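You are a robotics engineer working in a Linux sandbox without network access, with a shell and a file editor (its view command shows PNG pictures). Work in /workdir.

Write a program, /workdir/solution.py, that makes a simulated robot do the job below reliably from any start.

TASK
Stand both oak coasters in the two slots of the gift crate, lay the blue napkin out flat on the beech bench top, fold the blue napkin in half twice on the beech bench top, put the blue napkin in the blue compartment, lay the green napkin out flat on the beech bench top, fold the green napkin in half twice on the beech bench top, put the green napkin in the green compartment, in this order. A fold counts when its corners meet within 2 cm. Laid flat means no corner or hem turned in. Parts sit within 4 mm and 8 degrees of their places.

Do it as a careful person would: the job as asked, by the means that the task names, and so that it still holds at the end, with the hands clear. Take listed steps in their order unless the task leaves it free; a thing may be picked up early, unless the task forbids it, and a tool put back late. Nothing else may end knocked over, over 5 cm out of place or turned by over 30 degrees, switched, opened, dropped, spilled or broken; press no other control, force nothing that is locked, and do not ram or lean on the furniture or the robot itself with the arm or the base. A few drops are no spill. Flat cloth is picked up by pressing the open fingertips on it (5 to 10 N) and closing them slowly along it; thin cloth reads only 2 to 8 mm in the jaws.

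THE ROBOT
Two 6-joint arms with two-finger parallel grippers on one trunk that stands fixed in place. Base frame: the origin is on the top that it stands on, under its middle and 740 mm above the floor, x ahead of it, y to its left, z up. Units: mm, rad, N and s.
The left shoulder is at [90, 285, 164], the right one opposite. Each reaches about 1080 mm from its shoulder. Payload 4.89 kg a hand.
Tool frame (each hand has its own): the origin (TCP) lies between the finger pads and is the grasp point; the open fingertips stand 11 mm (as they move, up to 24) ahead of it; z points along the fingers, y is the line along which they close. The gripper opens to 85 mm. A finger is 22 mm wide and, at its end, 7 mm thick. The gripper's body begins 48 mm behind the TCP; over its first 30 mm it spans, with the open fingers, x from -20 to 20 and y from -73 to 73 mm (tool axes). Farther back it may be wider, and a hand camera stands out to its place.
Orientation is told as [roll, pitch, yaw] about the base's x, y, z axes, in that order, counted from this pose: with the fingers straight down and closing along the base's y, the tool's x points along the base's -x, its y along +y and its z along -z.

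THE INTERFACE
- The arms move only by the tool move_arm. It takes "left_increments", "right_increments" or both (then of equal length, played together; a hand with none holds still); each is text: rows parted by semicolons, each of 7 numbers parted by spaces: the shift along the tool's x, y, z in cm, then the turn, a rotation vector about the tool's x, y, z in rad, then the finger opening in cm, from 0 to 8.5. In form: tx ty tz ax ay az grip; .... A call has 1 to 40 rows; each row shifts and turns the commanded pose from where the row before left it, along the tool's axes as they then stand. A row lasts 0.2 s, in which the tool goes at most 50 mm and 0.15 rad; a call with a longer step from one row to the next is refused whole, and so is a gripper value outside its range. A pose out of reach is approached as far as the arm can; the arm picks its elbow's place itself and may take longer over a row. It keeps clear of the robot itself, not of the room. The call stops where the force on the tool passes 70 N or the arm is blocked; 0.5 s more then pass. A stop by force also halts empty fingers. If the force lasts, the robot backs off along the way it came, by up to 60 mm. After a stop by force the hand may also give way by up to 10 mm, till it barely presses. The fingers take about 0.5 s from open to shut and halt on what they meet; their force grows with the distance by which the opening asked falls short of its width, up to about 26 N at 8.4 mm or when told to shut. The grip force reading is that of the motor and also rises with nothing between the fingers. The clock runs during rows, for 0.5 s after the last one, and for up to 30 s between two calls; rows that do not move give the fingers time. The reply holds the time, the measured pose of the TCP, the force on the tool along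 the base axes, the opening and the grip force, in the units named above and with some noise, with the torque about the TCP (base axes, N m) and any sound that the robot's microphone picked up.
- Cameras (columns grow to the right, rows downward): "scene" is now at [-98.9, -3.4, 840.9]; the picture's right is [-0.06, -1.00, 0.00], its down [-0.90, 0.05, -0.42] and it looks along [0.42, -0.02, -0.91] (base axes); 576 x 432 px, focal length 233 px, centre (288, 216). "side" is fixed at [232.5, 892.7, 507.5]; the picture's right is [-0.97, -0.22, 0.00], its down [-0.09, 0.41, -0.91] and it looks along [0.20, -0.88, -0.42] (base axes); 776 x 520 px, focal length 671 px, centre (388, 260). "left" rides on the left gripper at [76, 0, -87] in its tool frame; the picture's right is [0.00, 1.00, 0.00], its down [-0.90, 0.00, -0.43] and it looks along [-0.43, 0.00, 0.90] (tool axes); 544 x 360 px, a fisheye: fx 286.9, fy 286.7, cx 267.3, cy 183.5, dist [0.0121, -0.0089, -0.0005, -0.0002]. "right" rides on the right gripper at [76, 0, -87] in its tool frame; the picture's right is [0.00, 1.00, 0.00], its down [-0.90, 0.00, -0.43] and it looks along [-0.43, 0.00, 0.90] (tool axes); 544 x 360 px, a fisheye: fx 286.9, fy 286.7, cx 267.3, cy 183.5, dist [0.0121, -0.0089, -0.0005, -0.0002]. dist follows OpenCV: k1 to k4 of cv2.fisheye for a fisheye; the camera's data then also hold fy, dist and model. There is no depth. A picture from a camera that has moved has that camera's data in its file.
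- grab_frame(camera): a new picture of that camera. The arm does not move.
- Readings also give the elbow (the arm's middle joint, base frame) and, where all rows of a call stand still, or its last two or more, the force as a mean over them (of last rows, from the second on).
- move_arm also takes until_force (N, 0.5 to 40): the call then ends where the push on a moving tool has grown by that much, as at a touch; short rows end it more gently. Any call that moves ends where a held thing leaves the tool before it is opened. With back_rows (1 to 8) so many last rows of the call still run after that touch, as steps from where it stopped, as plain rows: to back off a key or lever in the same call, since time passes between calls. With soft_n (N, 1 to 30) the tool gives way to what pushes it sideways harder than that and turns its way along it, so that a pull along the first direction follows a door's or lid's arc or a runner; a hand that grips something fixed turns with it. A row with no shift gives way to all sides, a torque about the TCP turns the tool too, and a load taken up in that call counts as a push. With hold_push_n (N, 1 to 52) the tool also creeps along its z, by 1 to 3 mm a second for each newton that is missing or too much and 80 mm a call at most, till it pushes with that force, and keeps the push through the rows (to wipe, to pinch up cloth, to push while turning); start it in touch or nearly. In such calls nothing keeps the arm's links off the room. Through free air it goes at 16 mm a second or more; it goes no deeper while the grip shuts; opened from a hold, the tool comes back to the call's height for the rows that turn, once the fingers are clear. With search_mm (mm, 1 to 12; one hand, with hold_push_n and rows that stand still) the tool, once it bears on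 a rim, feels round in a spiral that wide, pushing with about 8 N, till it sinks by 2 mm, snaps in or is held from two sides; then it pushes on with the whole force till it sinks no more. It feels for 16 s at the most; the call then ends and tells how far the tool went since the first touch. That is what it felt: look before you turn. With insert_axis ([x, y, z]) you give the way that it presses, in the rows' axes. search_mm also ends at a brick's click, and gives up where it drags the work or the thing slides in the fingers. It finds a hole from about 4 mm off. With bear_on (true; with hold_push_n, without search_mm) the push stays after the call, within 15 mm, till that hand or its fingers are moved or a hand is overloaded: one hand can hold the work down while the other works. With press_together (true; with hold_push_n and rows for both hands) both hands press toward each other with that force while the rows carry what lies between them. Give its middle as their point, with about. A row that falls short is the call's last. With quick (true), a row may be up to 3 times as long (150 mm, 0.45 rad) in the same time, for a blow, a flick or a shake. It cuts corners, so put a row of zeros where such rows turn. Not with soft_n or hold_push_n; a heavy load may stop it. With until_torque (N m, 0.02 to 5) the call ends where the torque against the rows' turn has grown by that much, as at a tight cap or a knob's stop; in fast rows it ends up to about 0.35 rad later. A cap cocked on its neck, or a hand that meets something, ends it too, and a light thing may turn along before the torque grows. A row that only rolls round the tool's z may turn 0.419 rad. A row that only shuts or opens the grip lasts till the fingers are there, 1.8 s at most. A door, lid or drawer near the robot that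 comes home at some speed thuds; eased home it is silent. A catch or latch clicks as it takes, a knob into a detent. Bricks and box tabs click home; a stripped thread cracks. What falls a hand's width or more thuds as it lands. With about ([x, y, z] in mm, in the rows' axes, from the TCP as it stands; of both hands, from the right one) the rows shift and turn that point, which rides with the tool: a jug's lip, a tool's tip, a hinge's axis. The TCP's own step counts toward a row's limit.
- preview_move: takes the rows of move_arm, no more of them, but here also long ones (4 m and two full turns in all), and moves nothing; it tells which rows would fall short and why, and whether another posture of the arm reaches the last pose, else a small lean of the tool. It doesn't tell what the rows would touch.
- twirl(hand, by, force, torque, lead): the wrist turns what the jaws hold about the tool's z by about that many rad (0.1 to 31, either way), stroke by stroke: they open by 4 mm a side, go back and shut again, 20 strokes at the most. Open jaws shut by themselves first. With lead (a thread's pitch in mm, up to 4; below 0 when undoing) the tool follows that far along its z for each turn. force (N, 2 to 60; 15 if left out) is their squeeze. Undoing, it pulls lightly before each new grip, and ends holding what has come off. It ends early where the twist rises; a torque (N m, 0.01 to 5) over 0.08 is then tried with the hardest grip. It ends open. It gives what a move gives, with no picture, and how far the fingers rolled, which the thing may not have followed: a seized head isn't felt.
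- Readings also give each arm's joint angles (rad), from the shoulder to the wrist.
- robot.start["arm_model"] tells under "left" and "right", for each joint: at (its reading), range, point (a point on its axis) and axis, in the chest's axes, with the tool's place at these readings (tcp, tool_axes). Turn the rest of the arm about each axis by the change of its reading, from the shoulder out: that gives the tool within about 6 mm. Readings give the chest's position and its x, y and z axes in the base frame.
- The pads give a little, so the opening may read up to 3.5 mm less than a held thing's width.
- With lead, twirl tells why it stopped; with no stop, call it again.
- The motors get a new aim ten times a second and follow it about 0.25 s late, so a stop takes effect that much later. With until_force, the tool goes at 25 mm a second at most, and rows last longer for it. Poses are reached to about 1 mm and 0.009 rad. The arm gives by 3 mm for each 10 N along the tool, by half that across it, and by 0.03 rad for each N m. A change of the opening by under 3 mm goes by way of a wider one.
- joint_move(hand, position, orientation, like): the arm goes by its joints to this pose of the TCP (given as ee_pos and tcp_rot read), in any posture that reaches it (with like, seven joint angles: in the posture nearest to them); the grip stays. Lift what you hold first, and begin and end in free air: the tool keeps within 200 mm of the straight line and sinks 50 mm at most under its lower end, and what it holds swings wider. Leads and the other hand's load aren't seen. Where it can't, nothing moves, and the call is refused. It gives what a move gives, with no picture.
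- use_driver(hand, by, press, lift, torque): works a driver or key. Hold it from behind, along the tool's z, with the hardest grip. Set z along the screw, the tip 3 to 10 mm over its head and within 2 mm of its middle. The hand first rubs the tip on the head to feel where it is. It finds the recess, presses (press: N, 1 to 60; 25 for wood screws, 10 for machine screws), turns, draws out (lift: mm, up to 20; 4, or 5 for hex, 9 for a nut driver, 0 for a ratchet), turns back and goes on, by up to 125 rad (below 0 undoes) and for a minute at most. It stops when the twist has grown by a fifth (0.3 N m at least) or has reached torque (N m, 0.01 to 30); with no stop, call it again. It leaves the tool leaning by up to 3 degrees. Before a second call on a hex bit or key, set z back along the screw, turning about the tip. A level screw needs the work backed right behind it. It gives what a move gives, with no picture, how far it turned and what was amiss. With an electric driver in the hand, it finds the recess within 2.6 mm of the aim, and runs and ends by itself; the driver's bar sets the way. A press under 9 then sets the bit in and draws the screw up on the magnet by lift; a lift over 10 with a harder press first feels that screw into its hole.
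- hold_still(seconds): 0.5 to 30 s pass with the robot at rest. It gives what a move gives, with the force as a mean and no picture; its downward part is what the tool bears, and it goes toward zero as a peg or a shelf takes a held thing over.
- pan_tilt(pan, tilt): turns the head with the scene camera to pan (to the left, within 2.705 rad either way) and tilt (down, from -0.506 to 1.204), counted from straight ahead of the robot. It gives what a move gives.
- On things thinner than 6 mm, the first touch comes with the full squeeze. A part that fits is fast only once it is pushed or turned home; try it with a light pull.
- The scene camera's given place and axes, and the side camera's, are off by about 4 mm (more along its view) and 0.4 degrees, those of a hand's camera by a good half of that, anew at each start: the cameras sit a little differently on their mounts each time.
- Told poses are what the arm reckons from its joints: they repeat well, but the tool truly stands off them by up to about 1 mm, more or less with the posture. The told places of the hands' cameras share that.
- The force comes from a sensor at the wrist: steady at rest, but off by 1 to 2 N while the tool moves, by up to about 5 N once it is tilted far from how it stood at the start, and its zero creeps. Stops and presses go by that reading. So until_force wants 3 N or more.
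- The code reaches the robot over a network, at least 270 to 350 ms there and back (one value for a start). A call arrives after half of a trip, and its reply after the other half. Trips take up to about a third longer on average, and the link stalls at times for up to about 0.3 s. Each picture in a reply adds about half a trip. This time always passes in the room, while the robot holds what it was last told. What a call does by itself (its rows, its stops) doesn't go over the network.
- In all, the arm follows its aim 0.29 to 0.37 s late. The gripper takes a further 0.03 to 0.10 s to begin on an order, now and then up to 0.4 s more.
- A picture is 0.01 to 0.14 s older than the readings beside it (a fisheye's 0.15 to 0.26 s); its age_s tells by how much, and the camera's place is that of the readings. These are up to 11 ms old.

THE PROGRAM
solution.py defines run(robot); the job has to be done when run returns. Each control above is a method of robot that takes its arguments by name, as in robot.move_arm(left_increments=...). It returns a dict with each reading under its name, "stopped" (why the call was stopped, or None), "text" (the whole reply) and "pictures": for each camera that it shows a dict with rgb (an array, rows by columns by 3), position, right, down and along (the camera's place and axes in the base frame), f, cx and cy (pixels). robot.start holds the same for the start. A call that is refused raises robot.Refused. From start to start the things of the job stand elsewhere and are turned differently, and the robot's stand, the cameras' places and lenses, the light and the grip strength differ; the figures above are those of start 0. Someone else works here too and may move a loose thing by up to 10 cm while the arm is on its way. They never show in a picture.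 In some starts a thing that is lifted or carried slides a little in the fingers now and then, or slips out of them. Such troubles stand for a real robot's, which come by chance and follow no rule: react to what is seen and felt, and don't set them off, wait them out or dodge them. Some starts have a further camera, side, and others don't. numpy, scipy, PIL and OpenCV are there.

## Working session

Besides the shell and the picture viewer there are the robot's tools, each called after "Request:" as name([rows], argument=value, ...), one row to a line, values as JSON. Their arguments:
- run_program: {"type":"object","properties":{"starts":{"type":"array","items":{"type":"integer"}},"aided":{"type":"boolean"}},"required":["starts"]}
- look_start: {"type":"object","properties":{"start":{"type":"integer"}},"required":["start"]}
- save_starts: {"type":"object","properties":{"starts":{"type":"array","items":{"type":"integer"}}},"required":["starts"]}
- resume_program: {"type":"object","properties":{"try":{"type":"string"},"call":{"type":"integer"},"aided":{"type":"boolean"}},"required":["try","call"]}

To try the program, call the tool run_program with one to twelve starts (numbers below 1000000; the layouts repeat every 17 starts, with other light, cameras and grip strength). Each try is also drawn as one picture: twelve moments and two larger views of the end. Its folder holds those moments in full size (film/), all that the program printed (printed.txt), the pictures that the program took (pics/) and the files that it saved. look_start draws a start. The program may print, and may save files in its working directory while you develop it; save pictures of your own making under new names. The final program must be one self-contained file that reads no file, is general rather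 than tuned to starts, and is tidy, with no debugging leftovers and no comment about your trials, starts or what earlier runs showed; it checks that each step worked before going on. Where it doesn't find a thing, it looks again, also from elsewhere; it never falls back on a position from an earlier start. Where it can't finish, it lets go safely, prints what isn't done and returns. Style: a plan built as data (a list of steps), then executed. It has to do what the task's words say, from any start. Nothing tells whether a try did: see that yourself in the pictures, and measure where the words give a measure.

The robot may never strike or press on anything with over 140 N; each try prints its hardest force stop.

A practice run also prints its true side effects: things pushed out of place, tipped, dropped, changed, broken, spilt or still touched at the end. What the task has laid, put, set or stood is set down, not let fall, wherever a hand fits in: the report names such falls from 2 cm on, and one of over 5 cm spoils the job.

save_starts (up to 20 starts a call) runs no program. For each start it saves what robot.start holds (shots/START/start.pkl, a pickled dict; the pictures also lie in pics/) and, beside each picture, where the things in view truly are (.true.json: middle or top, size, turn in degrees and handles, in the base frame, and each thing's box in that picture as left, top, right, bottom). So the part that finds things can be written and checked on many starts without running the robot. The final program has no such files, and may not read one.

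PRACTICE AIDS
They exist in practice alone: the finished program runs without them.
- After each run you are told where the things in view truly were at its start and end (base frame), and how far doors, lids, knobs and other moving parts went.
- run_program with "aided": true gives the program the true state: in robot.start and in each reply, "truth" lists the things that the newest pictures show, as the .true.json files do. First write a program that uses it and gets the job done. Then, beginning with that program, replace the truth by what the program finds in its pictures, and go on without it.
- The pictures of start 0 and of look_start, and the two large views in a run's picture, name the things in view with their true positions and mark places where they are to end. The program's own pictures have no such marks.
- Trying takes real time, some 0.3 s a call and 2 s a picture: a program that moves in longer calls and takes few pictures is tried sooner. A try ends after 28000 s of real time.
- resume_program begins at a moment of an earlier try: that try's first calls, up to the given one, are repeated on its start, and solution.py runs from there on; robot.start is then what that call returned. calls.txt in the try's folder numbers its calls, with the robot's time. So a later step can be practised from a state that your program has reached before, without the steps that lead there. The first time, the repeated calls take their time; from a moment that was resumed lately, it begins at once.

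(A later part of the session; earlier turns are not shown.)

Request:
run_program(starts=[120,121,122,123,124,125,126,127,128,129,130,131], aided=true)

```text
start 120: the program ran to its end; ended at 499 s after 199 calls; force stops 0; side effects: none; picture: runs/055_start120/film.png
truly, at the start (base frame, mm): oak coaster middle [512.0, 430.0, 53.0], turned -33.0 degrees; oak coaster middle [543.0, 477.0, 53.0], turned -33.0 degrees; blue napkin middle [455.0, -278.0, 21.0], its own corners [[453.0, -302.0, 1.0], [529.0, -297.0, 2.0], [520.0, -264.0, 9.0], [360.0, -245.0, 1.0]], 23% lying open; beech bench top top [325.0, -25.0, 0.0], turned -90.0 degrees; blue compartment top [475.0, -133.0, 6.0], turned 0.0 degrees; green napkin middle [489.0, 257.0, 15.0], its own corners [[489.0, 247.0, 1.0], [571.0, 254.0, 7.0], [597.0, 280.0, 1.0], [371.0, 316.0, 2.0]], 35% lying open; green compartment top [475.0, 83.0, 6.0], turned 0.0 degrees; light switch rocker middle [735.0, 300.0, 403.0], turned to 7.0 degrees (shut -7.0, open 7.0); plywood gift crate middle [475.0, -25.0, 18.0], turned 0.0 degrees; coaster holder middle [528.0, 453.0, 12.0], turned -33.0 degrees; yellow t-shirt middle [270.0, 400.0, 33.0], its own corners (two of the hem, then the upper outer ends) [[306.0, 487.0, 2.0], [178.0, 386.0, 2.0], [253.0, 363.0, 1.0], [357.0, 439.0, 1.0]], the middle of its top edge [317.0, 330.0, 10.0], 21% lying open
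truly, at the end (base frame, mm): oak coaster middle [512.0, 430.0, 53.0], turned -33.0 degrees; oak coaster middle [543.0, 477.0, 53.0], turned -33.0 degrees; blue napkin middle [227.0, -13.0, 4.0], its own corners [[108.0, -24.0, 1.0], [348.0, -73.0, 1.0], [351.0, -74.0, 6.0], [134.0, -76.0, 7.0]], 45% lying open; beech bench top top [325.0, -25.0, 0.0], turned -90.0 degrees; blue compartment top [475.0, -133.0, 6.0], turned 0.0 degrees; green napkin middle [489.0, 257.0, 15.0], its own corners [[489.0, 247.0, 1.0], [571.0, 254.0, 7.0], [597.0, 280.0, 1.0], [371.0, 316.0, 2.0]], 35% lying open; green compartment top [475.0, 83.0, 6.0], turned 0.0 degrees; red t-shirt middle [270.0, -451.0, 34.0], its own corners (two of the hem, then the upper outer ends) [[357.0, -486.0, 2.0], [258.0, -359.0, 2.0], [233.0, -434.0, 1.0], [309.0, -537.0, 1.0]], the middle of its top edge [200.0, -497.0, 10.0], 21% lying open; plywood gift crate middle [475.0, -25.0, 18.0], turned 0.0 degrees; folded teal t-shirt middle [522.0, -516.0, 30.0], turned -89.0 degrees; folded teal t-shirt middle [525.0, -514.0, 10.0], turned -91.0 degrees
truly, parts that move: light switch rocker turns from -7 (shut) to 7 (open) degrees: 7 at the start, 7 to 7 on the way, 7 at the end

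start 121: the program ran to its end; ended at 961 s after 396 calls; force stops 0; side effects: none; picture: runs/055_start121/film.png
truly, at the start (base frame, mm): oak coaster middle [637.0, 383.0, 53.0], turned 27.0 degrees; oak coaster middle [612.0, 433.0, 53.0], turned 27.0 degrees; blue napkin middle [455.0, -279.0, 21.0], its own corners [[453.0, -302.0, 1.0], [528.0, -297.0, 2.0], [520.0, -264.0, 9.0], [360.0, -245.0, 1.0]], 23% lying open; beech bench top top [325.0, -25.0, 0.0], turned -90.0 degrees; blue compartment top [475.0, -133.0, 6.0], turned 0.0 degrees; green napkin middle [486.0, 285.0, 21.0], its own corners [[488.0, 272.0, 1.0], [562.0, 284.0, 2.0], [543.0, 269.0, 22.0], [405.0, 280.0, 2.0]], 19% lying open; green compartment top [475.0, 83.0, 6.0], turned 0.0 degrees; light switch rocker middle [736.0, 300.0, 403.0], turned to 7.0 degrees (shut -7.0, open 7.0); coaster holder middle [625.0, 408.0, 12.0], turned 27.0 degrees; door lever middle [772.0, 711.0, 281.0], turned to -0.0 degrees (shut 0.0, open 40.0); plywood gift crate middle [475.0, -25.0, 18.0], turned 0.0 degrees; yellow t-shirt middle [271.0, 400.0, 33.0], its own corners (two of the hem, then the upper outer ends) [[306.0, 487.0, 2.0], [179.0, 386.0, 2.0], [253.0, 363.0, 1.0], [357.0, 439.0, 1.0]], the middle of its top edge [317.0, 329.0, 10.0], 21% lying open; folded teal t-shirt middle [522.0, -516.0, 30.0], turned -90.0 degrees; folded teal t-shirt middle [525.0, -514.0, 10.0], turned -91.0 degrees
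truly, at the end (base frame, mm): oak coaster middle [637.0, 383.0, 53.0], turned 27.0 degrees; oak coaster middle [612.0, 433.0, 53.0], turned 27.0 degrees; blue napkin middle [471.0, -134.0, 12.0], its own corners [[518.0, -211.0, 9.0], [520.0, -183.0, 11.0], [525.0, -188.0, 7.0], [524.0, -190.0, 7.0]], 24% lying open; beech bench top top [325.0, -25.0, 0.0], turned -90.0 degrees; blue compartment top [475.0, -133.0, 6.0], turned 0.0 degrees; green napkin middle [177.0, 12.0, 5.0], its own corners [[196.0, 72.0, 4.0], [205.0, 143.0, 1.0], [318.0, -31.0, 8.0], [120.0, -155.0, 23.0]], 64% lying open; green compartment top [475.0, 83.0, 6.0], turned 0.0 degrees; red t-shirt middle [270.0, -451.0, 34.0], its own corners (two of the hem, then the upper outer ends) [[357.0, -486.0, 2.0], [258.0, -359.0, 2.0], [233.0, -434.0, 1.0], [309.0, -537.0, 1.0]], the middle of its top edge [200.0, -497.0, 10.0], 21% lying open; plywood gift crate middle [475.0, -25.0, 18.0], turned 0.0 degrees; folded teal t-shirt middle [522.0, -516.0, 30.0], turned -90.0 degrees; folded teal t-shirt middle [525.0, -514.0, 10.0], turned -91.0 degrees
truly, parts that move: light switch rocker turns from -7 (shut) to 7 (open) degrees: 7 at the start, 7 to 7 on the way, 7 at the end; door lever turns from 0 (shut) to 40 (open) degrees: -0 at the start, -0 to -0 on the way, -0 at the end

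start 122: the program ran to its end; ended at 931 s after 426 calls; force stops 0; side effects: none; picture: runs/055_start122/film.png
truly, at the start (base frame, mm): oak coaster middle [473.0, 341.0, 53.0], turned -27.0 degrees; oak coaster middle [498.0, 391.0, 53.0], turned -27.0 degrees; blue napkin middle [455.0, -378.0, 21.0], its own corners [[453.0, -402.0, 1.0], [529.0, -397.0, 2.0], [520.0, -364.0, 9.0], [360.0, -345.0, 1.0]], 23% lying open; beech bench top top [325.0, -125.0, 0.0], turned -90.0 degrees; blue compartment top [475.0, -233.0, 6.0], turned 0.0 degrees; green napkin middle [488.0, 168.0, 20.0], its own corners [[496.0, 161.0, 1.0], [556.0, 159.0, 10.0], [562.0, 140.0, 1.0], [394.0, 210.0, 12.0]], 21% lying open; green compartment top [475.0, -17.0, 6.0], turned 0.0 degrees; light switch rocker middle [735.0, 200.0, 403.0], turned to 7.0 degrees (shut -7.0, open 7.0); folded teal t-shirt middle [522.0, -616.0, 30.0], turned -89.0 degrees; folded teal t-shirt middle [525.0, -614.0, 10.0], turned -91.0 degrees; plywood gift crate middle [475.0, -125.0, 18.0], turned 0.0 degrees; coaster holder middle [485.0, 366.0, 12.0], turned -27.0 degrees; yellow t-shirt middle [270.0, 300.0, 33.0], its own corners (two of the hem, then the upper outer ends) [[306.0, 387.0, 2.0], [179.0, 286.0, 2.0], [253.0, 263.0, 1.0], [357.0, 339.0, 1.0]], the middle of its top edge [317.0, 230.0, 10.0], 21% lying open
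truly, at the end (base frame, mm): oak coaster middle [473.0, 341.0, 53.0], turned -27.0 degrees; oak coaster middle [498.0, 391.0, 53.0], turned -27.0 degrees; blue napkin middle [465.0, -231.0, 13.0], its own corners [[522.0, -290.0, 8.0], [506.0, -292.0, 19.0], [536.0, -287.0, 7.0], [522.0, -285.0, 8.0]], 24% lying open; beech bench top top [325.0, -125.0, 0.0], turned -90.0 degrees; blue compartment top [475.0, -233.0, 6.0], turned 0.0 degrees; green napkin middle [281.0, 12.0, 5.0], its own corners [[324.0, -48.0, 19.0], [323.0, -50.0, 8.0], [334.0, -50.0, 1.0], [334.0, -47.0, 13.0]], 22% lying open; green compartment top [475.0, -17.0, 6.0], turned 0.0 degrees; plywood gift crate middle [475.0, -125.0, 18.0], turned 0.0 degrees; yellow t-shirt middle [270.0, 300.0, 33.0], its own corners (two of the hem, then the upper outer ends) [[306.0, 387.0, 2.0], [179.0, 286.0, 2.0], [253.0, 263.0, 1.0], [357.0, 339.0, 1.0]], the middle of its top edge [317.0, 230.0, 10.0], 21% lying open; coaster holder middle [485.0, 366.0, 12.0], turned -27.0 degrees; light switch rocker middle [735.0, 200.0, 403.0], turned to 7.0 degrees (shut -7.0, open 7.0)
truly, parts that move: light switch rocker turns from -7 (shut) to 7 (open) degrees: 7 at the start, 7 to 7 on the way, 7 at the end

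start 123: the program ran to its end; ended at 450 s after 180 calls; force stops 0; side effects: none; picture: runs/055_start123/film.png
truly, at the start (base frame, mm): oak coaster middle [464.0, 424.0, 53.0], turned -15.0 degrees; oak coaster middle [478.0, 478.0, 53.0], turned -15.0 degrees; blue napkin middle [455.0, -278.0, 21.0], its own corners [[453.0, -302.0, 1.0], [529.0, -297.0, 2.0], [520.0, -264.0, 9.0], [360.0, -245.0, 1.0]], 23% lying open; beech bench top top [325.0, -25.0, 0.0], turned -90.0 degrees; blue compartment top [475.0, -133.0, 6.0], turned 0.0 degrees; green napkin middle [470.0, 259.0, 15.0], its own corners [[475.0, 239.0, 1.0], [568.0, 272.0, 12.0], [528.0, 263.0, 48.0], [337.0, 266.0, 1.0]], 31% lying open; green compartment top [475.0, 83.0, 6.0], turned 0.0 degrees; light switch rocker middle [735.0, 300.0, 403.0], turned to 7.0 degrees (shut -7.0, open 7.0); coaster holder middle [471.0, 451.0, 12.0], turned -15.0 degrees; folded teal t-shirt middle [522.0, -516.0, 30.0], turned -89.0 degrees; folded teal t-shirt middle [525.0, -514.0, 10.0], turned -91.0 degrees; plywood gift crate middle [475.0, -25.0, 18.0], turned 0.0 degrees; yellow t-shirt middle [270.0, 400.0, 33.0], its own corners (two of the hem, then the upper outer ends) [[306.0, 487.0, 2.0], [178.0, 386.0, 2.0], [253.0, 363.0, 1.0], [357.0, 439.0, 1.0]], the middle of its top edge [317.0, 330.0, 10.0], 21% lying open; door lever middle [772.0, 712.0, 281.0], turned to -0.0 degrees (shut 0.0, open 40.0)
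truly, at the end (base frame, mm): oak coaster middle [464.0, 424.0, 53.0], turned -15.0 degrees; oak coaster middle [478.0, 478.0, 53.0], turned -15.0 degrees; blue napkin middle [226.0, -14.0, 3.0], its own corners [[360.0, -69.0, 2.0], [105.0, -87.0, 1.0], [94.0, -57.0, 4.0], [341.0, -66.0, 20.0]], 52% lying open; beech bench top top [325.0, -25.0, 0.0], turned -90.0 degrees; blue compartment top [475.0, -133.0, 6.0], turned 0.0 degrees; green napkin middle [470.0, 259.0, 15.0], its own corners [[475.0, 239.0, 1.0], [568.0, 272.0, 12.0], [528.0, 263.0, 48.0], [337.0, 266.0, 1.0]], 31% lying open; green compartment top [475.0, 83.0, 6.0], turned 0.0 degrees; red t-shirt middle [270.0, -451.0, 34.0], its own corners (two of the hem, then the upper outer ends) [[357.0, -486.0, 2.0], [258.0, -359.0, 2.0], [233.0, -434.0, 1.0], [309.0, -537.0, 1.0]], the middle of its top edge [200.0, -497.0, 10.0], 21% lying open; plywood gift crate middle [475.0, -25.0, 18.0], turned 0.0 degrees; folded teal t-shirt middle [522.0, -516.0, 30.0], turned -89.0 degrees; folded teal t-shirt middle [525.0, -514.0, 10.0], turned -91.0 degrees
truly, parts that move: light switch rocker turns from -7 (shut) to 7 (open) degrees: 7 at the start, 7 to 7 on the way, 7 at the end; door lever turns from 0 (shut) to 40 (open) degrees: -0 at the start, -0 to -0 on the way, -0 at the end

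start 124: the program ran to its end; ended at 891 s after 392 calls; force stops 0; side effects: none; picture: runs/055_start124/film.png
truly, at the start (base frame, mm): oak coaster middle [466.0, 464.0, 53.0], turned -16.0 degrees; oak coaster middle [481.0, 518.0, 53.0], turned -16.0 degrees; blue napkin middle [455.0, -229.0, 21.0], its own corners [[453.0, -252.0, 1.0], [528.0, -247.0, 2.0], [520.0, -214.0, 9.0], [360.0, -195.0, 1.0]], 23% lying open; beech bench top top [325.0, 25.0, 0.0], turned -90.0 degrees; blue compartment top [475.0, -83.0, 6.0], turned 0.0 degrees; green napkin middle [491.0, 287.0, 16.0], its own corners [[479.0, 252.0, 1.0], [568.0, 334.0, 1.0], [537.0, 300.0, 23.0], [394.0, 321.0, 1.0]], 29% lying open; green compartment top [475.0, 133.0, 6.0], turned 0.0 degrees; light switch rocker middle [736.0, 350.0, 403.0], turned to 7.0 degrees (shut -7.0, open 7.0); coaster holder middle [473.0, 491.0, 12.0], turned -16.0 degrees; plywood gift crate middle [475.0, 25.0, 18.0], turned 0.0 degrees; yellow t-shirt middle [271.0, 450.0, 33.0], its own corners (two of the hem, then the upper outer ends) [[306.0, 537.0, 2.0], [179.0, 436.0, 2.0], [253.0, 413.0, 1.0], [357.0, 489.0, 1.0]], the middle of its top edge [317.0, 379.0, 10.0], 21% lying open; folded teal t-shirt middle [522.0, -466.0, 30.0], turned -90.0 degrees
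truly, at the end (base frame, mm): oak coaster middle [466.0, 464.0, 53.0], turned -16.0 degrees; oak coaster middle [481.0, 518.0, 53.0], turned -16.0 degrees; blue napkin middle [469.0, -78.0, 15.0], its own corners [[501.0, -131.0, 9.0], [508.0, -103.0, 8.0], [540.0, -135.0, 7.0], [523.0, -126.0, 9.0]], 22% lying open; beech bench top top [325.0, 25.0, 0.0], turned -90.0 degrees; blue compartment top [475.0, -83.0, 6.0], turned 0.0 degrees; green napkin middle [292.0, 19.0, 5.0], its own corners [[351.0, -39.0, 11.0], [352.0, -39.0, 5.0], [352.0, -39.0, 3.0], [348.0, -37.0, 15.0]], 24% lying open; green compartment top [475.0, 133.0, 6.0], turned 0.0 degrees; plywood gift crate middle [475.0, 25.0, 18.0], turned 0.0 degrees; yellow t-shirt middle [271.0, 450.0, 33.0], its own corners (two of the hem, then the upper outer ends) [[306.0, 537.0, 2.0], [179.0, 436.0, 2.0], [253.0, 413.0, 1.0], [357.0, 489.0, 1.0]], the middle of its top edge [317.0, 379.0, 10.0], 21% lying open; coaster holder middle [473.0, 491.0, 12.0], turned -16.0 degrees; red t-shirt middle [270.0, -401.0, 34.0], its own corners (two of the hem, then the upper outer ends) [[357.0, -436.0, 2.0], [258.0, -309.0, 2.0], [233.0, -384.0, 1.0], [309.0, -487.0, 1.0]], the middle of its top edge [200.0, -447.0, 10.0], 21% lying open; light switch rocker middle [736.0, 350.0, 403.0], turned to 7.0 degrees (shut -7.0, open 7.0)
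truly, parts that move: light switch rocker turns from -7 (shut) to 7 (open) degrees: 7 at the start, 7 to 7 on the way, 7 at the end

start 125: the program ran to its end; ended at 930 s after 407 calls; force stops 0; side effects: none; picture: runs/055_start125/film.png
truly, at the start (base frame, mm): oak coaster middle [492.0, 460.0, 53.0], turned 24.0 degrees; oak coaster middle [469.0, 512.0, 53.0], turned 24.0 degrees; blue napkin middle [455.0, -279.0, 21.0], its own corners [[453.0, -302.0, 1.0], [528.0, -297.0, 2.0], [520.0, -264.0, 9.0], [360.0, -245.0, 1.0]], 23% lying open; beech bench top top [325.0, -25.0, 0.0], turned -90.0 degrees; blue compartment top [475.0, -133.0, 6.0], turned 0.0 degrees; green napkin middle [494.0, 255.0, 18.0], its own corners [[499.0, 240.0, 1.0], [571.0, 270.0, 2.0], [562.0, 234.0, 27.0], [448.0, 218.0, 8.0]], 18% lying open; green compartment top [475.0, 83.0, 6.0], turned 0.0 degrees; plywood gift crate middle [475.0, -25.0, 18.0], turned 0.0 degrees; coaster holder middle [481.0, 486.0, 12.0], turned 24.0 degrees; yellow t-shirt middle [269.0, 402.0, 32.0], its own corners (two of the hem, then the upper outer ends) [[306.0, 487.0, 2.0], [179.0, 388.0, 2.0], [253.0, 363.0, 1.0], [357.0, 439.0, 1.0]], the middle of its top edge [317.0, 330.0, 13.0], 21% lying open; door lever middle [772.0, 711.0, 281.0], turned to -0.0 degrees (shut 0.0, open 40.0)
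truly, at the end (base frame, mm): oak coaster middle [492.0, 460.0, 53.0], turned 24.0 degrees; oak coaster middle [469.0, 512.0, 53.0], turned 24.0 degrees; blue napkin middle [457.0, -138.0, 12.0], its own corners [[508.0, -209.0, 14.0], [500.0, -207.0, 14.0], [518.0, -192.0, 7.0], [503.0, -203.0, 7.0]], 23% lying open; beech bench top top [325.0, -25.0, 0.0], turned -90.0 degrees; blue compartment top [475.0, -133.0, 6.0], turned 0.0 degrees; green napkin middle [306.0, -39.0, 11.0], its own corners [[360.0, 39.0, 3.0], [307.0, 25.0, 4.0], [384.0, -110.0, 35.0], [384.0, -67.0, 36.0]], 30% lying open; green compartment top [475.0, 83.0, 6.0], turned 0.0 degrees; plywood gift crate middle [475.0, -25.0, 18.0], turned 0.0 degrees; red t-shirt middle [270.0, -451.0, 34.0], its own corners (two of the hem, then the upper outer ends) [[357.0, -486.0, 2.0], [258.0, -359.0, 2.0], [233.0, -434.0, 1.0], [309.0, -537.0, 1.0]], the middle of its top edge [200.0, -497.0, 10.0], 21% lying open; folded teal t-shirt middle [522.0, -516.0, 30.0], turned -90.0 degrees; yellow t-shirt middle [269.0, 402.0, 32.0], its own corners (two of the hem, then the upper outer ends) [[306.0, 487.0, 2.0], [179.0, 388.0, 2.0], [253.0, 363.0, 1.0], [357.0, 439.0, 1.0]], the middle of its top edge [317.0, 330.0, 13.0], 21% lying open; folded teal t-shirt middle [525.0, -514.0, 10.0], turned -91.0 degrees
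truly, parts that move: door lever turns from 0 (shut) to 40 (open) degrees: -0 at the start, -0 to -0 on the way, -0 at the end; light switch rocker turns from -7 (shut) to 7 (open) degrees: 7 at the start, 7 to 7 on the way, 7 at the end

start 126: the program ran to its end; ended at 925 s after 386 calls; force stops 0; side effects: none; picture: runs/055_start126/film.png
truly, at the start (base frame, mm): oak coaster middle [607.0, 344.0, 53.0], turned -2.0 degrees; oak coaster middle [609.0, 400.0, 53.0], turned -2.0 degrees; blue napkin middle [455.0, -279.0, 21.0], its own corners [[453.0, -302.0, 1.0], [528.0, -297.0, 2.0], [520.0, -264.0, 9.0], [360.0, -245.0, 1.0]], 23% lying open; beech bench top top [325.0, -25.0, 0.0], turned -90.0 degrees; blue compartment top [475.0, -133.0, 6.0], turned 0.0 degrees; green napkin middle [478.0, 249.0, 13.0], its own corners [[502.0, 227.0, 1.0], [565.0, 269.0, 11.0], [560.0, 286.0, 4.0], [340.0, 278.0, 1.0]], 39% lying open; green compartment top [475.0, 83.0, 6.0], turned 0.0 degrees; light switch rocker middle [736.0, 300.0, 403.0], turned to 7.0 degrees (shut -7.0, open 7.0); coaster holder middle [608.0, 372.0, 12.0], turned -2.0 degrees; plywood gift crate middle [475.0, -25.0, 18.0], turned 0.0 degrees; door lever middle [772.0, 711.0, 281.0], turned to -0.0 degrees (shut 0.0, open 40.0)
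truly, at the end (base frame, mm): oak coaster middle [607.0, 344.0, 53.0], turned -2.0 degrees; oak coaster middle [609.0, 400.0, 53.0], turned -2.0 degrees; blue napkin middle [537.0, -109.0, 25.0], its own corners [[540.0, -177.0, 7.0], [506.0, -32.0, 37.0], [588.0, -146.0, 1.0], [435.0, -185.0, 21.0]], 34% lying open; beech bench top top [325.0, -25.0, 0.0], turned -90.0 degrees; blue compartment top [475.0, -133.0, 6.0], turned 0.0 degrees; green napkin middle [206.0, 121.0, 6.0], its own corners [[241.0, 29.0, 1.0], [133.0, 105.0, 1.0], [95.0, 193.0, 1.0], [340.0, 186.0, 13.0]], 49% lying open; green compartment top [475.0, 83.0, 6.0], turned 0.0 degrees; red t-shirt middle [270.0, -451.0, 34.0], its own corners (two of the hem, then the upper outer ends) [[357.0, -486.0, 2.0], [258.0, -359.0, 2.0], [233.0, -434.0, 1.0], [309.0, -537.0, 1.0]], the middle of its top edge [200.0, -497.0, 10.0], 21% lying open; yellow t-shirt middle [271.0, 400.0, 33.0], its own corners (two of the hem, then the upper outer ends) [[306.0, 487.0, 2.0], [179.0, 386.0, 2.0], [253.0, 363.0, 1.0], [357.0, 439.0, 1.0]], the middle of its top edge [317.0, 329.0, 10.0], 21% lying open; plywood gift crate middle [475.0, -25.0, 18.0], turned 0.0 degrees; folded teal t-shirt middle [522.0, -516.0, 30.0], turned -90.0 degrees; folded teal t-shirt middle [525.0, -514.0, 10.0], turned -91.0 degrees
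truly, parts that move: light switch rocker turns from -7 (shut) to 7 (open) degrees: 7 at the start, 7 to 7 on the way, 7 at the end; door lever turns from 0 (shut) to 40 (open) degrees: -0 at the start, -0 to -0 on the way, -0 at the end

start 127: the program ran to its end; ended at 938 s after 402 calls; force stops 0; side effects: none; picture: runs/055_start127/film.png
truly, at the start (base frame, mm): oak coaster middle [510.0, 306.0, 53.0], turned 0.0 degrees; oak coaster middle [511.0, 362.0, 53.0], turned 0.0 degrees; blue napkin middle [455.0, -379.0, 21.0], its own corners [[453.0, -402.0, 1.0], [528.0, -397.0, 2.0], [520.0, -364.0, 9.0], [360.0, -345.0, 1.0]], 23% lying open; beech bench top top [325.0, -125.0, 0.0], turned -90.0 degrees; blue compartment top [475.0, -233.0, 6.0], turned 0.0 degrees; green napkin middle [479.0, 169.0, 22.0], its own corners [[479.0, 156.0, 2.0], [544.0, 190.0, 21.0], [539.0, 153.0, 41.0], [401.0, 159.0, 3.0]], 17% lying open; green compartment top [475.0, -17.0, 6.0], turned 0.0 degrees; light switch rocker middle [736.0, 200.0, 403.0], turned to 7.0 degrees (shut -7.0, open 7.0); coaster holder middle [510.0, 334.0, 12.0], turned 0.0 degrees; folded teal t-shirt middle [522.0, -616.0, 30.0], turned -90.0 degrees; folded teal t-shirt middle [525.0, -614.0, 10.0], turned -91.0 degrees; yellow t-shirt middle [271.0, 300.0, 33.0], its own corners (two of the hem, then the upper outer ends) [[306.0, 387.0, 2.0], [179.0, 286.0, 2.0], [253.0, 263.0, 1.0], [357.0, 339.0, 1.0]], the middle of its top edge [317.0, 229.0, 10.0], 21% lying open
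truly, at the end (base frame, mm): oak coaster middle [510.0, 306.0, 53.0], turned 0.0 degrees; oak coaster middle [511.0, 362.0, 53.0], turned 0.0 degrees; blue napkin middle [463.0, -232.0, 14.0], its own corners [[523.0, -291.0, 8.0], [501.0, -288.0, 21.0], [533.0, -282.0, 7.0], [510.0, -291.0, 7.0]], 21% lying open; beech bench top top [325.0, -125.0, 0.0], turned -90.0 degrees; blue compartment top [475.0, -233.0, 6.0], turned 0.0 degrees; green napkin middle [279.0, -14.0, 6.0], its own corners [[339.0, 45.0, 1.0], [320.0, 32.0, 24.0], [342.0, 44.0, 1.0], [342.0, 42.0, 2.0]], 25% lying open; green compartment top [475.0, -17.0, 6.0], turned 0.0 degrees; plywood gift crate middle [475.0, -125.0, 18.0], turned 0.0 degrees; yellow t-shirt middle [271.0, 300.0, 33.0], its own corners (two of the hem, then the upper outer ends) [[306.0, 387.0, 2.0], [179.0, 286.0, 2.0], [253.0, 263.0, 1.0], [357.0, 339.0, 1.0]], the middle of its top edge [317.0, 229.0, 10.0], 21% lying open; coaster holder middle [510.0, 334.0, 12.0], turned 0.0 degrees; red t-shirt middle [270.0, -551.0, 34.0], its own corners (two of the hem, then the upper outer ends) [[357.0, -586.0, 2.0], [258.0, -459.0, 2.0], [233.0, -534.0, 1.0], [309.0, -637.0, 1.0]], the middle of its top edge [200.0, -597.0, 10.0], 21% lying open; light switch rocker middle [736.0, 200.0, 403.0], turned to 7.0 degrees (shut -7.0, open 7.0)
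truly, parts that move: light switch rocker turns from -7 (shut) to 7 (open) degrees: 7 at the start, 7 to 7 on the way, 7 at the end

start 128: the program ran to its end; ended at 876 s after 379 calls; force stops 0; side effects: none; picture: runs/055_start128/film.png
truly, at the start (base frame, mm): oak coaster middle [468.0, 382.0, 53.0], turned -5.0 degrees; oak coaster middle [473.0, 438.0, 53.0], turned -5.0 degrees; blue napkin middle [455.0, -279.0, 21.0], its own corners [[453.0, -302.0, 1.0], [528.0, -297.0, 2.0], [520.0, -264.0, 9.0], [360.0, -245.0, 1.0]], 23% lying open; beech bench top top [325.0, -25.0, 0.0], turned -90.0 degrees; blue compartment top [475.0, -133.0, 6.0], turned 0.0 degrees; green napkin middle [489.0, 275.0, 16.0], its own corners [[471.0, 253.0, 10.0], [571.0, 287.0, 3.0], [556.0, 305.0, 6.0], [357.0, 273.0, 2.0]], 31% lying open; green compartment top [475.0, 83.0, 6.0], turned 0.0 degrees; light switch rocker middle [736.0, 300.0, 403.0], turned to 7.0 degrees (shut -7.0, open 7.0); coaster holder middle [470.0, 410.0, 12.0], turned -5.0 degrees; plywood gift crate middle [475.0, -25.0, 18.0], turned 0.0 degrees; yellow t-shirt middle [271.0, 400.0, 33.0], its own corners (two of the hem, then the upper outer ends) [[306.0, 487.0, 2.0], [179.0, 386.0, 2.0], [253.0, 363.0, 1.0], [357.0, 439.0, 1.0]], the middle of its top edge [317.0, 329.0, 10.0], 21% lying open; door lever middle [772.0, 711.0, 281.0], turned to -0.0 degrees (shut 0.0, open 40.0); folded teal t-shirt middle [522.0, -516.0, 30.0], turned -90.0 degrees; folded teal t-shirt middle [525.0, -514.0, 10.0], turned -91.0 degrees
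truly, at the end (base frame, mm): oak coaster middle [468.0, 382.0, 53.0], turned -5.0 degrees; oak coaster middle [473.0, 438.0, 53.0], turned -5.0 degrees; blue napkin middle [512.0, -134.0, 21.0], its own corners [[583.0, -214.0, 14.0], [523.0, -186.0, 10.0], [537.0, -193.0, 7.0], [570.0, -85.0, 1.0]], 31% lying open; beech bench top top [325.0, -25.0, 0.0], turned -90.0 degrees; blue compartment top [475.0, -133.0, 6.0], turned 0.0 degrees; green napkin middle [146.0, 14.0, 7.0], its own corners [[128.0, 54.0, 1.0], [129.0, 68.0, 4.0], [114.0, -114.0, 1.0], [173.0, -122.0, 1.0]], 37% lying open; green compartment top [475.0, 83.0, 6.0], turned 0.0 degrees; red t-shirt middle [270.0, -451.0, 34.0], its own corners (two of the hem, then the upper outer ends) [[357.0, -486.0, 2.0], [258.0, -359.0, 2.0], [233.0, -434.0, 1.0], [309.0, -537.0, 1.0]], the middle of its top edge [200.0, -497.0, 10.0], 21% lying open; folded teal t-shirt middle [522.0, -516.0, 30.0], turned -90.0 degrees; plywood gift crate middle [475.0, -25.0, 18.0], turned 0.0 degrees; folded teal t-shirt middle [525.0, -514.0, 10.0], turned -91.0 degrees
truly, parts that move: light switch rocker turns from -7 (shut) to 7 (open) degrees: 7 at the start, 7 to 7 on the way, 7 at the end; door lever turns from 0 (shut) to 40 (open) degrees: -0 at the start, -0 to -0 on the way, -0 at the end

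start 129: the program ran to its end; ended at 465 s after 191 calls; force stops 0; side effects: none; picture: runs/055_start129/film.png
truly, at the start (base frame, mm): oak coaster middle [592.0, 317.0, 53.0], turned -8.0 degrees; oak coaster middle [600.0, 372.0, 53.0], turned -8.0 degrees; blue napkin middle [455.0, -379.0, 21.0], its own corners [[453.0, -402.0, 1.0], [528.0, -397.0, 2.0], [520.0, -364.0, 9.0], [360.0, -345.0, 1.0]], 23% lying open; beech bench top top [325.0, -125.0, 0.0], turned -90.0 degrees; blue compartment top [475.0, -233.0, 6.0], turned 0.0 degrees; green napkin middle [494.0, 185.0, 22.0], its own corners [[496.0, 163.0, 4.0], [580.0, 159.0, 1.0], [552.0, 153.0, 52.0], [403.0, 256.0, 1.0]], 22% lying open; green compartment top [475.0, -17.0, 6.0], turned 0.0 degrees; light switch rocker middle [736.0, 200.0, 403.0], turned to 7.0 degrees (shut -7.0, open 7.0); plywood gift crate middle [475.0, -125.0, 18.0], turned 0.0 degrees; coaster holder middle [596.0, 344.0, 12.0], turned -8.0 degrees; folded teal t-shirt middle [522.0, -616.0, 30.0], turned -90.0 degrees; yellow t-shirt middle [271.0, 300.0, 33.0], its own corners (two of the hem, then the upper outer ends) [[306.0, 387.0, 2.0], [179.0, 286.0, 2.0], [253.0, 263.0, 1.0], [357.0, 339.0, 1.0]], the middle of its top edge [317.0, 229.0, 10.0], 21% lying open; folded teal t-shirt middle [525.0, -614.0, 10.0], turned -91.0 degrees; red t-shirt middle [270.0, -551.0, 34.0], its own corners (two of the hem, then the upper outer ends) [[357.0, -586.0, 2.0], [258.0, -459.0, 2.0], [233.0, -534.0, 1.0], [309.0, -637.0, 1.0]], the middle of its top edge [200.0, -597.0, 10.0], 21% lying open
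truly, at the end (base frame, mm): oak coaster middle [592.0, 317.0, 53.0], turned -8.0 degrees; oak coaster middle [600.0, 372.0, 53.0], turned -8.0 degrees; blue napkin middle [148.0, 20.0, 4.0], its own corners [[139.0, -129.0, 1.0], [229.0, 102.0, 1.0], [224.0, 153.0, 1.0], [206.0, -95.0, 15.0]], 50% lying open; beech bench top top [325.0, -125.0, 0.0], turned -90.0 degrees; blue compartment top [475.0, -233.0, 6.0], turned 0.0 degrees; green napkin middle [494.0, 185.0, 22.0], its own corners [[496.0, 163.0, 4.0], [580.0, 159.0, 1.0], [552.0, 153.0, 52.0], [403.0, 256.0, 1.0]], 22% lying open; green compartment top [475.0, -17.0, 6.0], turned 0.0 degrees; plywood gift crate middle [475.0, -125.0, 18.0], turned 0.0 degrees; red t-shirt middle [270.0, -551.0, 34.0], its own corners (two of the hem, then the upper outer ends) [[357.0, -586.0, 2.0], [258.0, -459.0, 2.0], [233.0, -534.0, 1.0], [309.0, -637.0, 1.0]], the middle of its top edge [200.0, -597.0, 10.0], 21% lying open; yellow t-shirt middle [271.0, 300.0, 33.0], its own corners (two of the hem, then the upper outer ends) [[306.0, 387.0, 2.0], [179.0, 286.0, 2.0], [253.0, 263.0, 1.0], [357.0, 339.0, 1.0]], the middle of its top edge [317.0, 229.0, 10.0], 21% lying open
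truly, parts that move: light switch rocker turns from -7 (shut) to 7 (open) degrees: 7 at the start, 7 to 7 on the way, 7 at the end

start 130: the program ran to its end; ended at 815 s after 362 calls; force stops 0; side effects: none; picture: runs/055_start130/film.png
truly, at the start (base frame, mm): oak coaster middle [536.0, 483.0, 53.0], turned -30.0 degrees; oak coaster middle [564.0, 531.0, 53.0], turned -30.0 degrees; blue napkin middle [455.0, -229.0, 21.0], its own corners [[453.0, -252.0, 1.0], [528.0, -247.0, 2.0], [520.0, -214.0, 9.0], [360.0, -195.0, 1.0]], 23% lying open; beech bench top top [325.0, 25.0, 0.0], turned -90.0 degrees; blue compartment top [475.0, -83.0, 6.0], turned 0.0 degrees; green napkin middle [494.0, 305.0, 18.0], its own corners [[484.0, 291.0, 1.0], [560.0, 274.0, 1.0], [576.0, 318.0, 4.0], [365.0, 326.0, 1.0]], 29% lying open; green compartment top [475.0, 133.0, 6.0], turned 0.0 degrees; light switch rocker middle [736.0, 350.0, 403.0], turned to 7.0 degrees (shut -7.0, open 7.0); plywood gift crate middle [475.0, 25.0, 18.0], turned 0.0 degrees; yellow t-shirt middle [271.0, 450.0, 33.0], its own corners (two of the hem, then the upper outer ends) [[306.0, 537.0, 2.0], [179.0, 436.0, 2.0], [253.0, 413.0, 1.0], [357.0, 489.0, 1.0]], the middle of its top edge [317.0, 379.0, 10.0], 21% lying open; coaster holder middle [550.0, 507.0, 12.0], turned -30.0 degrees; folded teal t-shirt middle [522.0, -466.0, 30.0], turned -90.0 degrees
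truly, at the end (base frame, mm): oak coaster middle [536.0, 483.0, 53.0], turned -30.0 degrees; oak coaster middle [564.0, 531.0, 53.0], turned -30.0 degrees; blue napkin middle [476.0, -87.0, 10.0], its own corners [[538.0, -144.0, 12.0], [522.0, -145.0, 12.0], [546.0, -146.0, 7.0], [537.0, -143.0, 8.0]], 26% lying open; beech bench top top [325.0, 25.0, 0.0], turned -90.0 degrees; blue compartment top [475.0, -83.0, 6.0], turned 0.0 degrees; green napkin middle [294.0, -21.0, 7.0], its own corners [[363.0, 37.0, 1.0], [342.0, 28.0, 15.0], [353.0, 31.0, 17.0], [343.0, 18.0, 10.0]], 24% lying open; green compartment top [475.0, 133.0, 6.0], turned 0.0 degrees; plywood gift crate middle [475.0, 25.0, 18.0], turned 0.0 degrees; red t-shirt middle [270.0, -401.0, 34.0], its own corners (two of the hem, then the upper outer ends) [[357.0, -436.0, 2.0], [258.0, -309.0, 2.0], [233.0, -384.0, 1.0], [309.0, -487.0, 1.0]], the middle of its top edge [200.0, -447.0, 10.0], 21% lying open; folded teal t-shirt middle [522.0, -466.0, 30.0], turned -90.0 degrees; folded teal t-shirt middle [525.0, -464.0, 10.0], turned -91.0 degrees; yellow t-shirt middle [271.0, 450.0, 33.0], its own corners (two of the hem, then the upper outer ends) [[306.0, 537.0, 2.0], [179.0, 436.0, 2.0], [253.0, 413.0, 1.0], [357.0, 489.0, 1.0]], the middle of its top edge [317.0, 379.0, 10.0], 21% lying open
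truly, parts that move: light switch rocker turns from -7 (shut) to 7 (open) degrees: 7 at the start, 7 to 7 on the way, 7 at the end

start 131: the program ran to its end; ended at 931 s after 400 calls; force stops 0; side effects: none; picture: runs/055_start131/film.png
truly, at the start (base frame, mm): oak coaster middle [457.0, 336.0, 53.0], turned 4.0 degrees; oak coaster middle [453.0, 392.0, 53.0], turned 4.0 degrees; blue napkin middle [455.0, -378.0, 21.0], its own corners [[453.0, -402.0, 1.0], [529.0, -397.0, 2.0], [520.0, -364.0, 9.0], [360.0, -345.0, 1.0]], 23% lying open; beech bench top top [325.0, -125.0, 0.0], turned -90.0 degrees; blue compartment top [475.0, -233.0, 6.0], turned 0.0 degrees; green napkin middle [457.0, 177.0, 19.0], its own corners [[486.0, 166.0, 1.0], [541.0, 153.0, 20.0], [522.0, 159.0, 40.0], [357.0, 216.0, 1.0]], 20% lying open; green compartment top [475.0, -17.0, 6.0], turned 0.0 degrees; light switch rocker middle [735.0, 200.0, 403.0], turned to 7.0 degrees (shut -7.0, open 7.0); plywood gift crate middle [475.0, -125.0, 18.0], turned 0.0 degrees; folded teal t-shirt middle [522.0, -616.0, 30.0], turned -89.0 degrees; folded teal t-shirt middle [525.0, -614.0, 10.0], turned -91.0 degrees; coaster holder middle [455.0, 364.0, 12.0], turned 4.0 degrees; yellow t-shirt middle [270.0, 300.0, 33.0], its own corners (two of the hem, then the upper outer ends) [[306.0, 387.0, 2.0], [179.0, 286.0, 2.0], [253.0, 263.0, 1.0], [357.0, 339.0, 1.0]], the middle of its top edge [317.0, 230.0, 10.0], 21% lying open
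truly, at the end (base frame, mm): oak coaster middle [457.0, 336.0, 53.0], turned 4.0 degrees; oak coaster middle [453.0, 392.0, 53.0], turned 4.0 degrees; blue napkin middle [503.0, -224.0, 20.0], its own corners [[582.0, -302.0, 20.0], [519.0, -276.0, 7.0], [545.0, -268.0, 7.0], [572.0, -188.0, 2.0]], 34% lying open; beech bench top top [325.0, -125.0, 0.0], turned -90.0 degrees; blue compartment top [475.0, -233.0, 6.0], turned 0.0 degrees; green napkin middle [291.0, 16.0, 4.0], its own corners [[334.0, 84.0, 20.0], [347.0, 69.0, 6.0], [354.0, 70.0, 12.0], [325.0, 73.0, 14.0]], 27% lying open; green compartment top [475.0, -17.0, 6.0], turned 0.0 degrees; yellow t-shirt middle [271.0, 300.0, 33.0], its own corners (two of the hem, then the upper outer ends) [[306.0, 387.0, 2.0], [179.0, 286.0, 2.0], [253.0, 263.0, 1.0], [357.0, 339.0, 1.0]], the middle of its top edge [317.0, 230.0, 10.0], 21% lying open; plywood gift crate middle [475.0, -125.0, 18.0], turned 0.0 degrees; coaster holder middle [455.0, 364.0, 12.0], turned 4.0 degrees; red t-shirt middle [270.0, -551.0, 34.0], its own corners (two of the hem, then the upper outer ends) [[357.0, -586.0, 2.0], [258.0, -459.0, 2.0], [233.0, -534.0, 1.0], [309.0, -637.0, 1.0]], the middle of its top edge [200.0, -597.0, 10.0], 21% lying open; light switch rocker middle [735.0, 200.0, 403.0], turned to 7.0 degrees (shut -7.0, open 7.0)
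truly, parts that move: light switch rocker turns from -7 (shut) to 7 (open) degrees: 7 at the start, 7 to 7 on the way, 7 at the end
```

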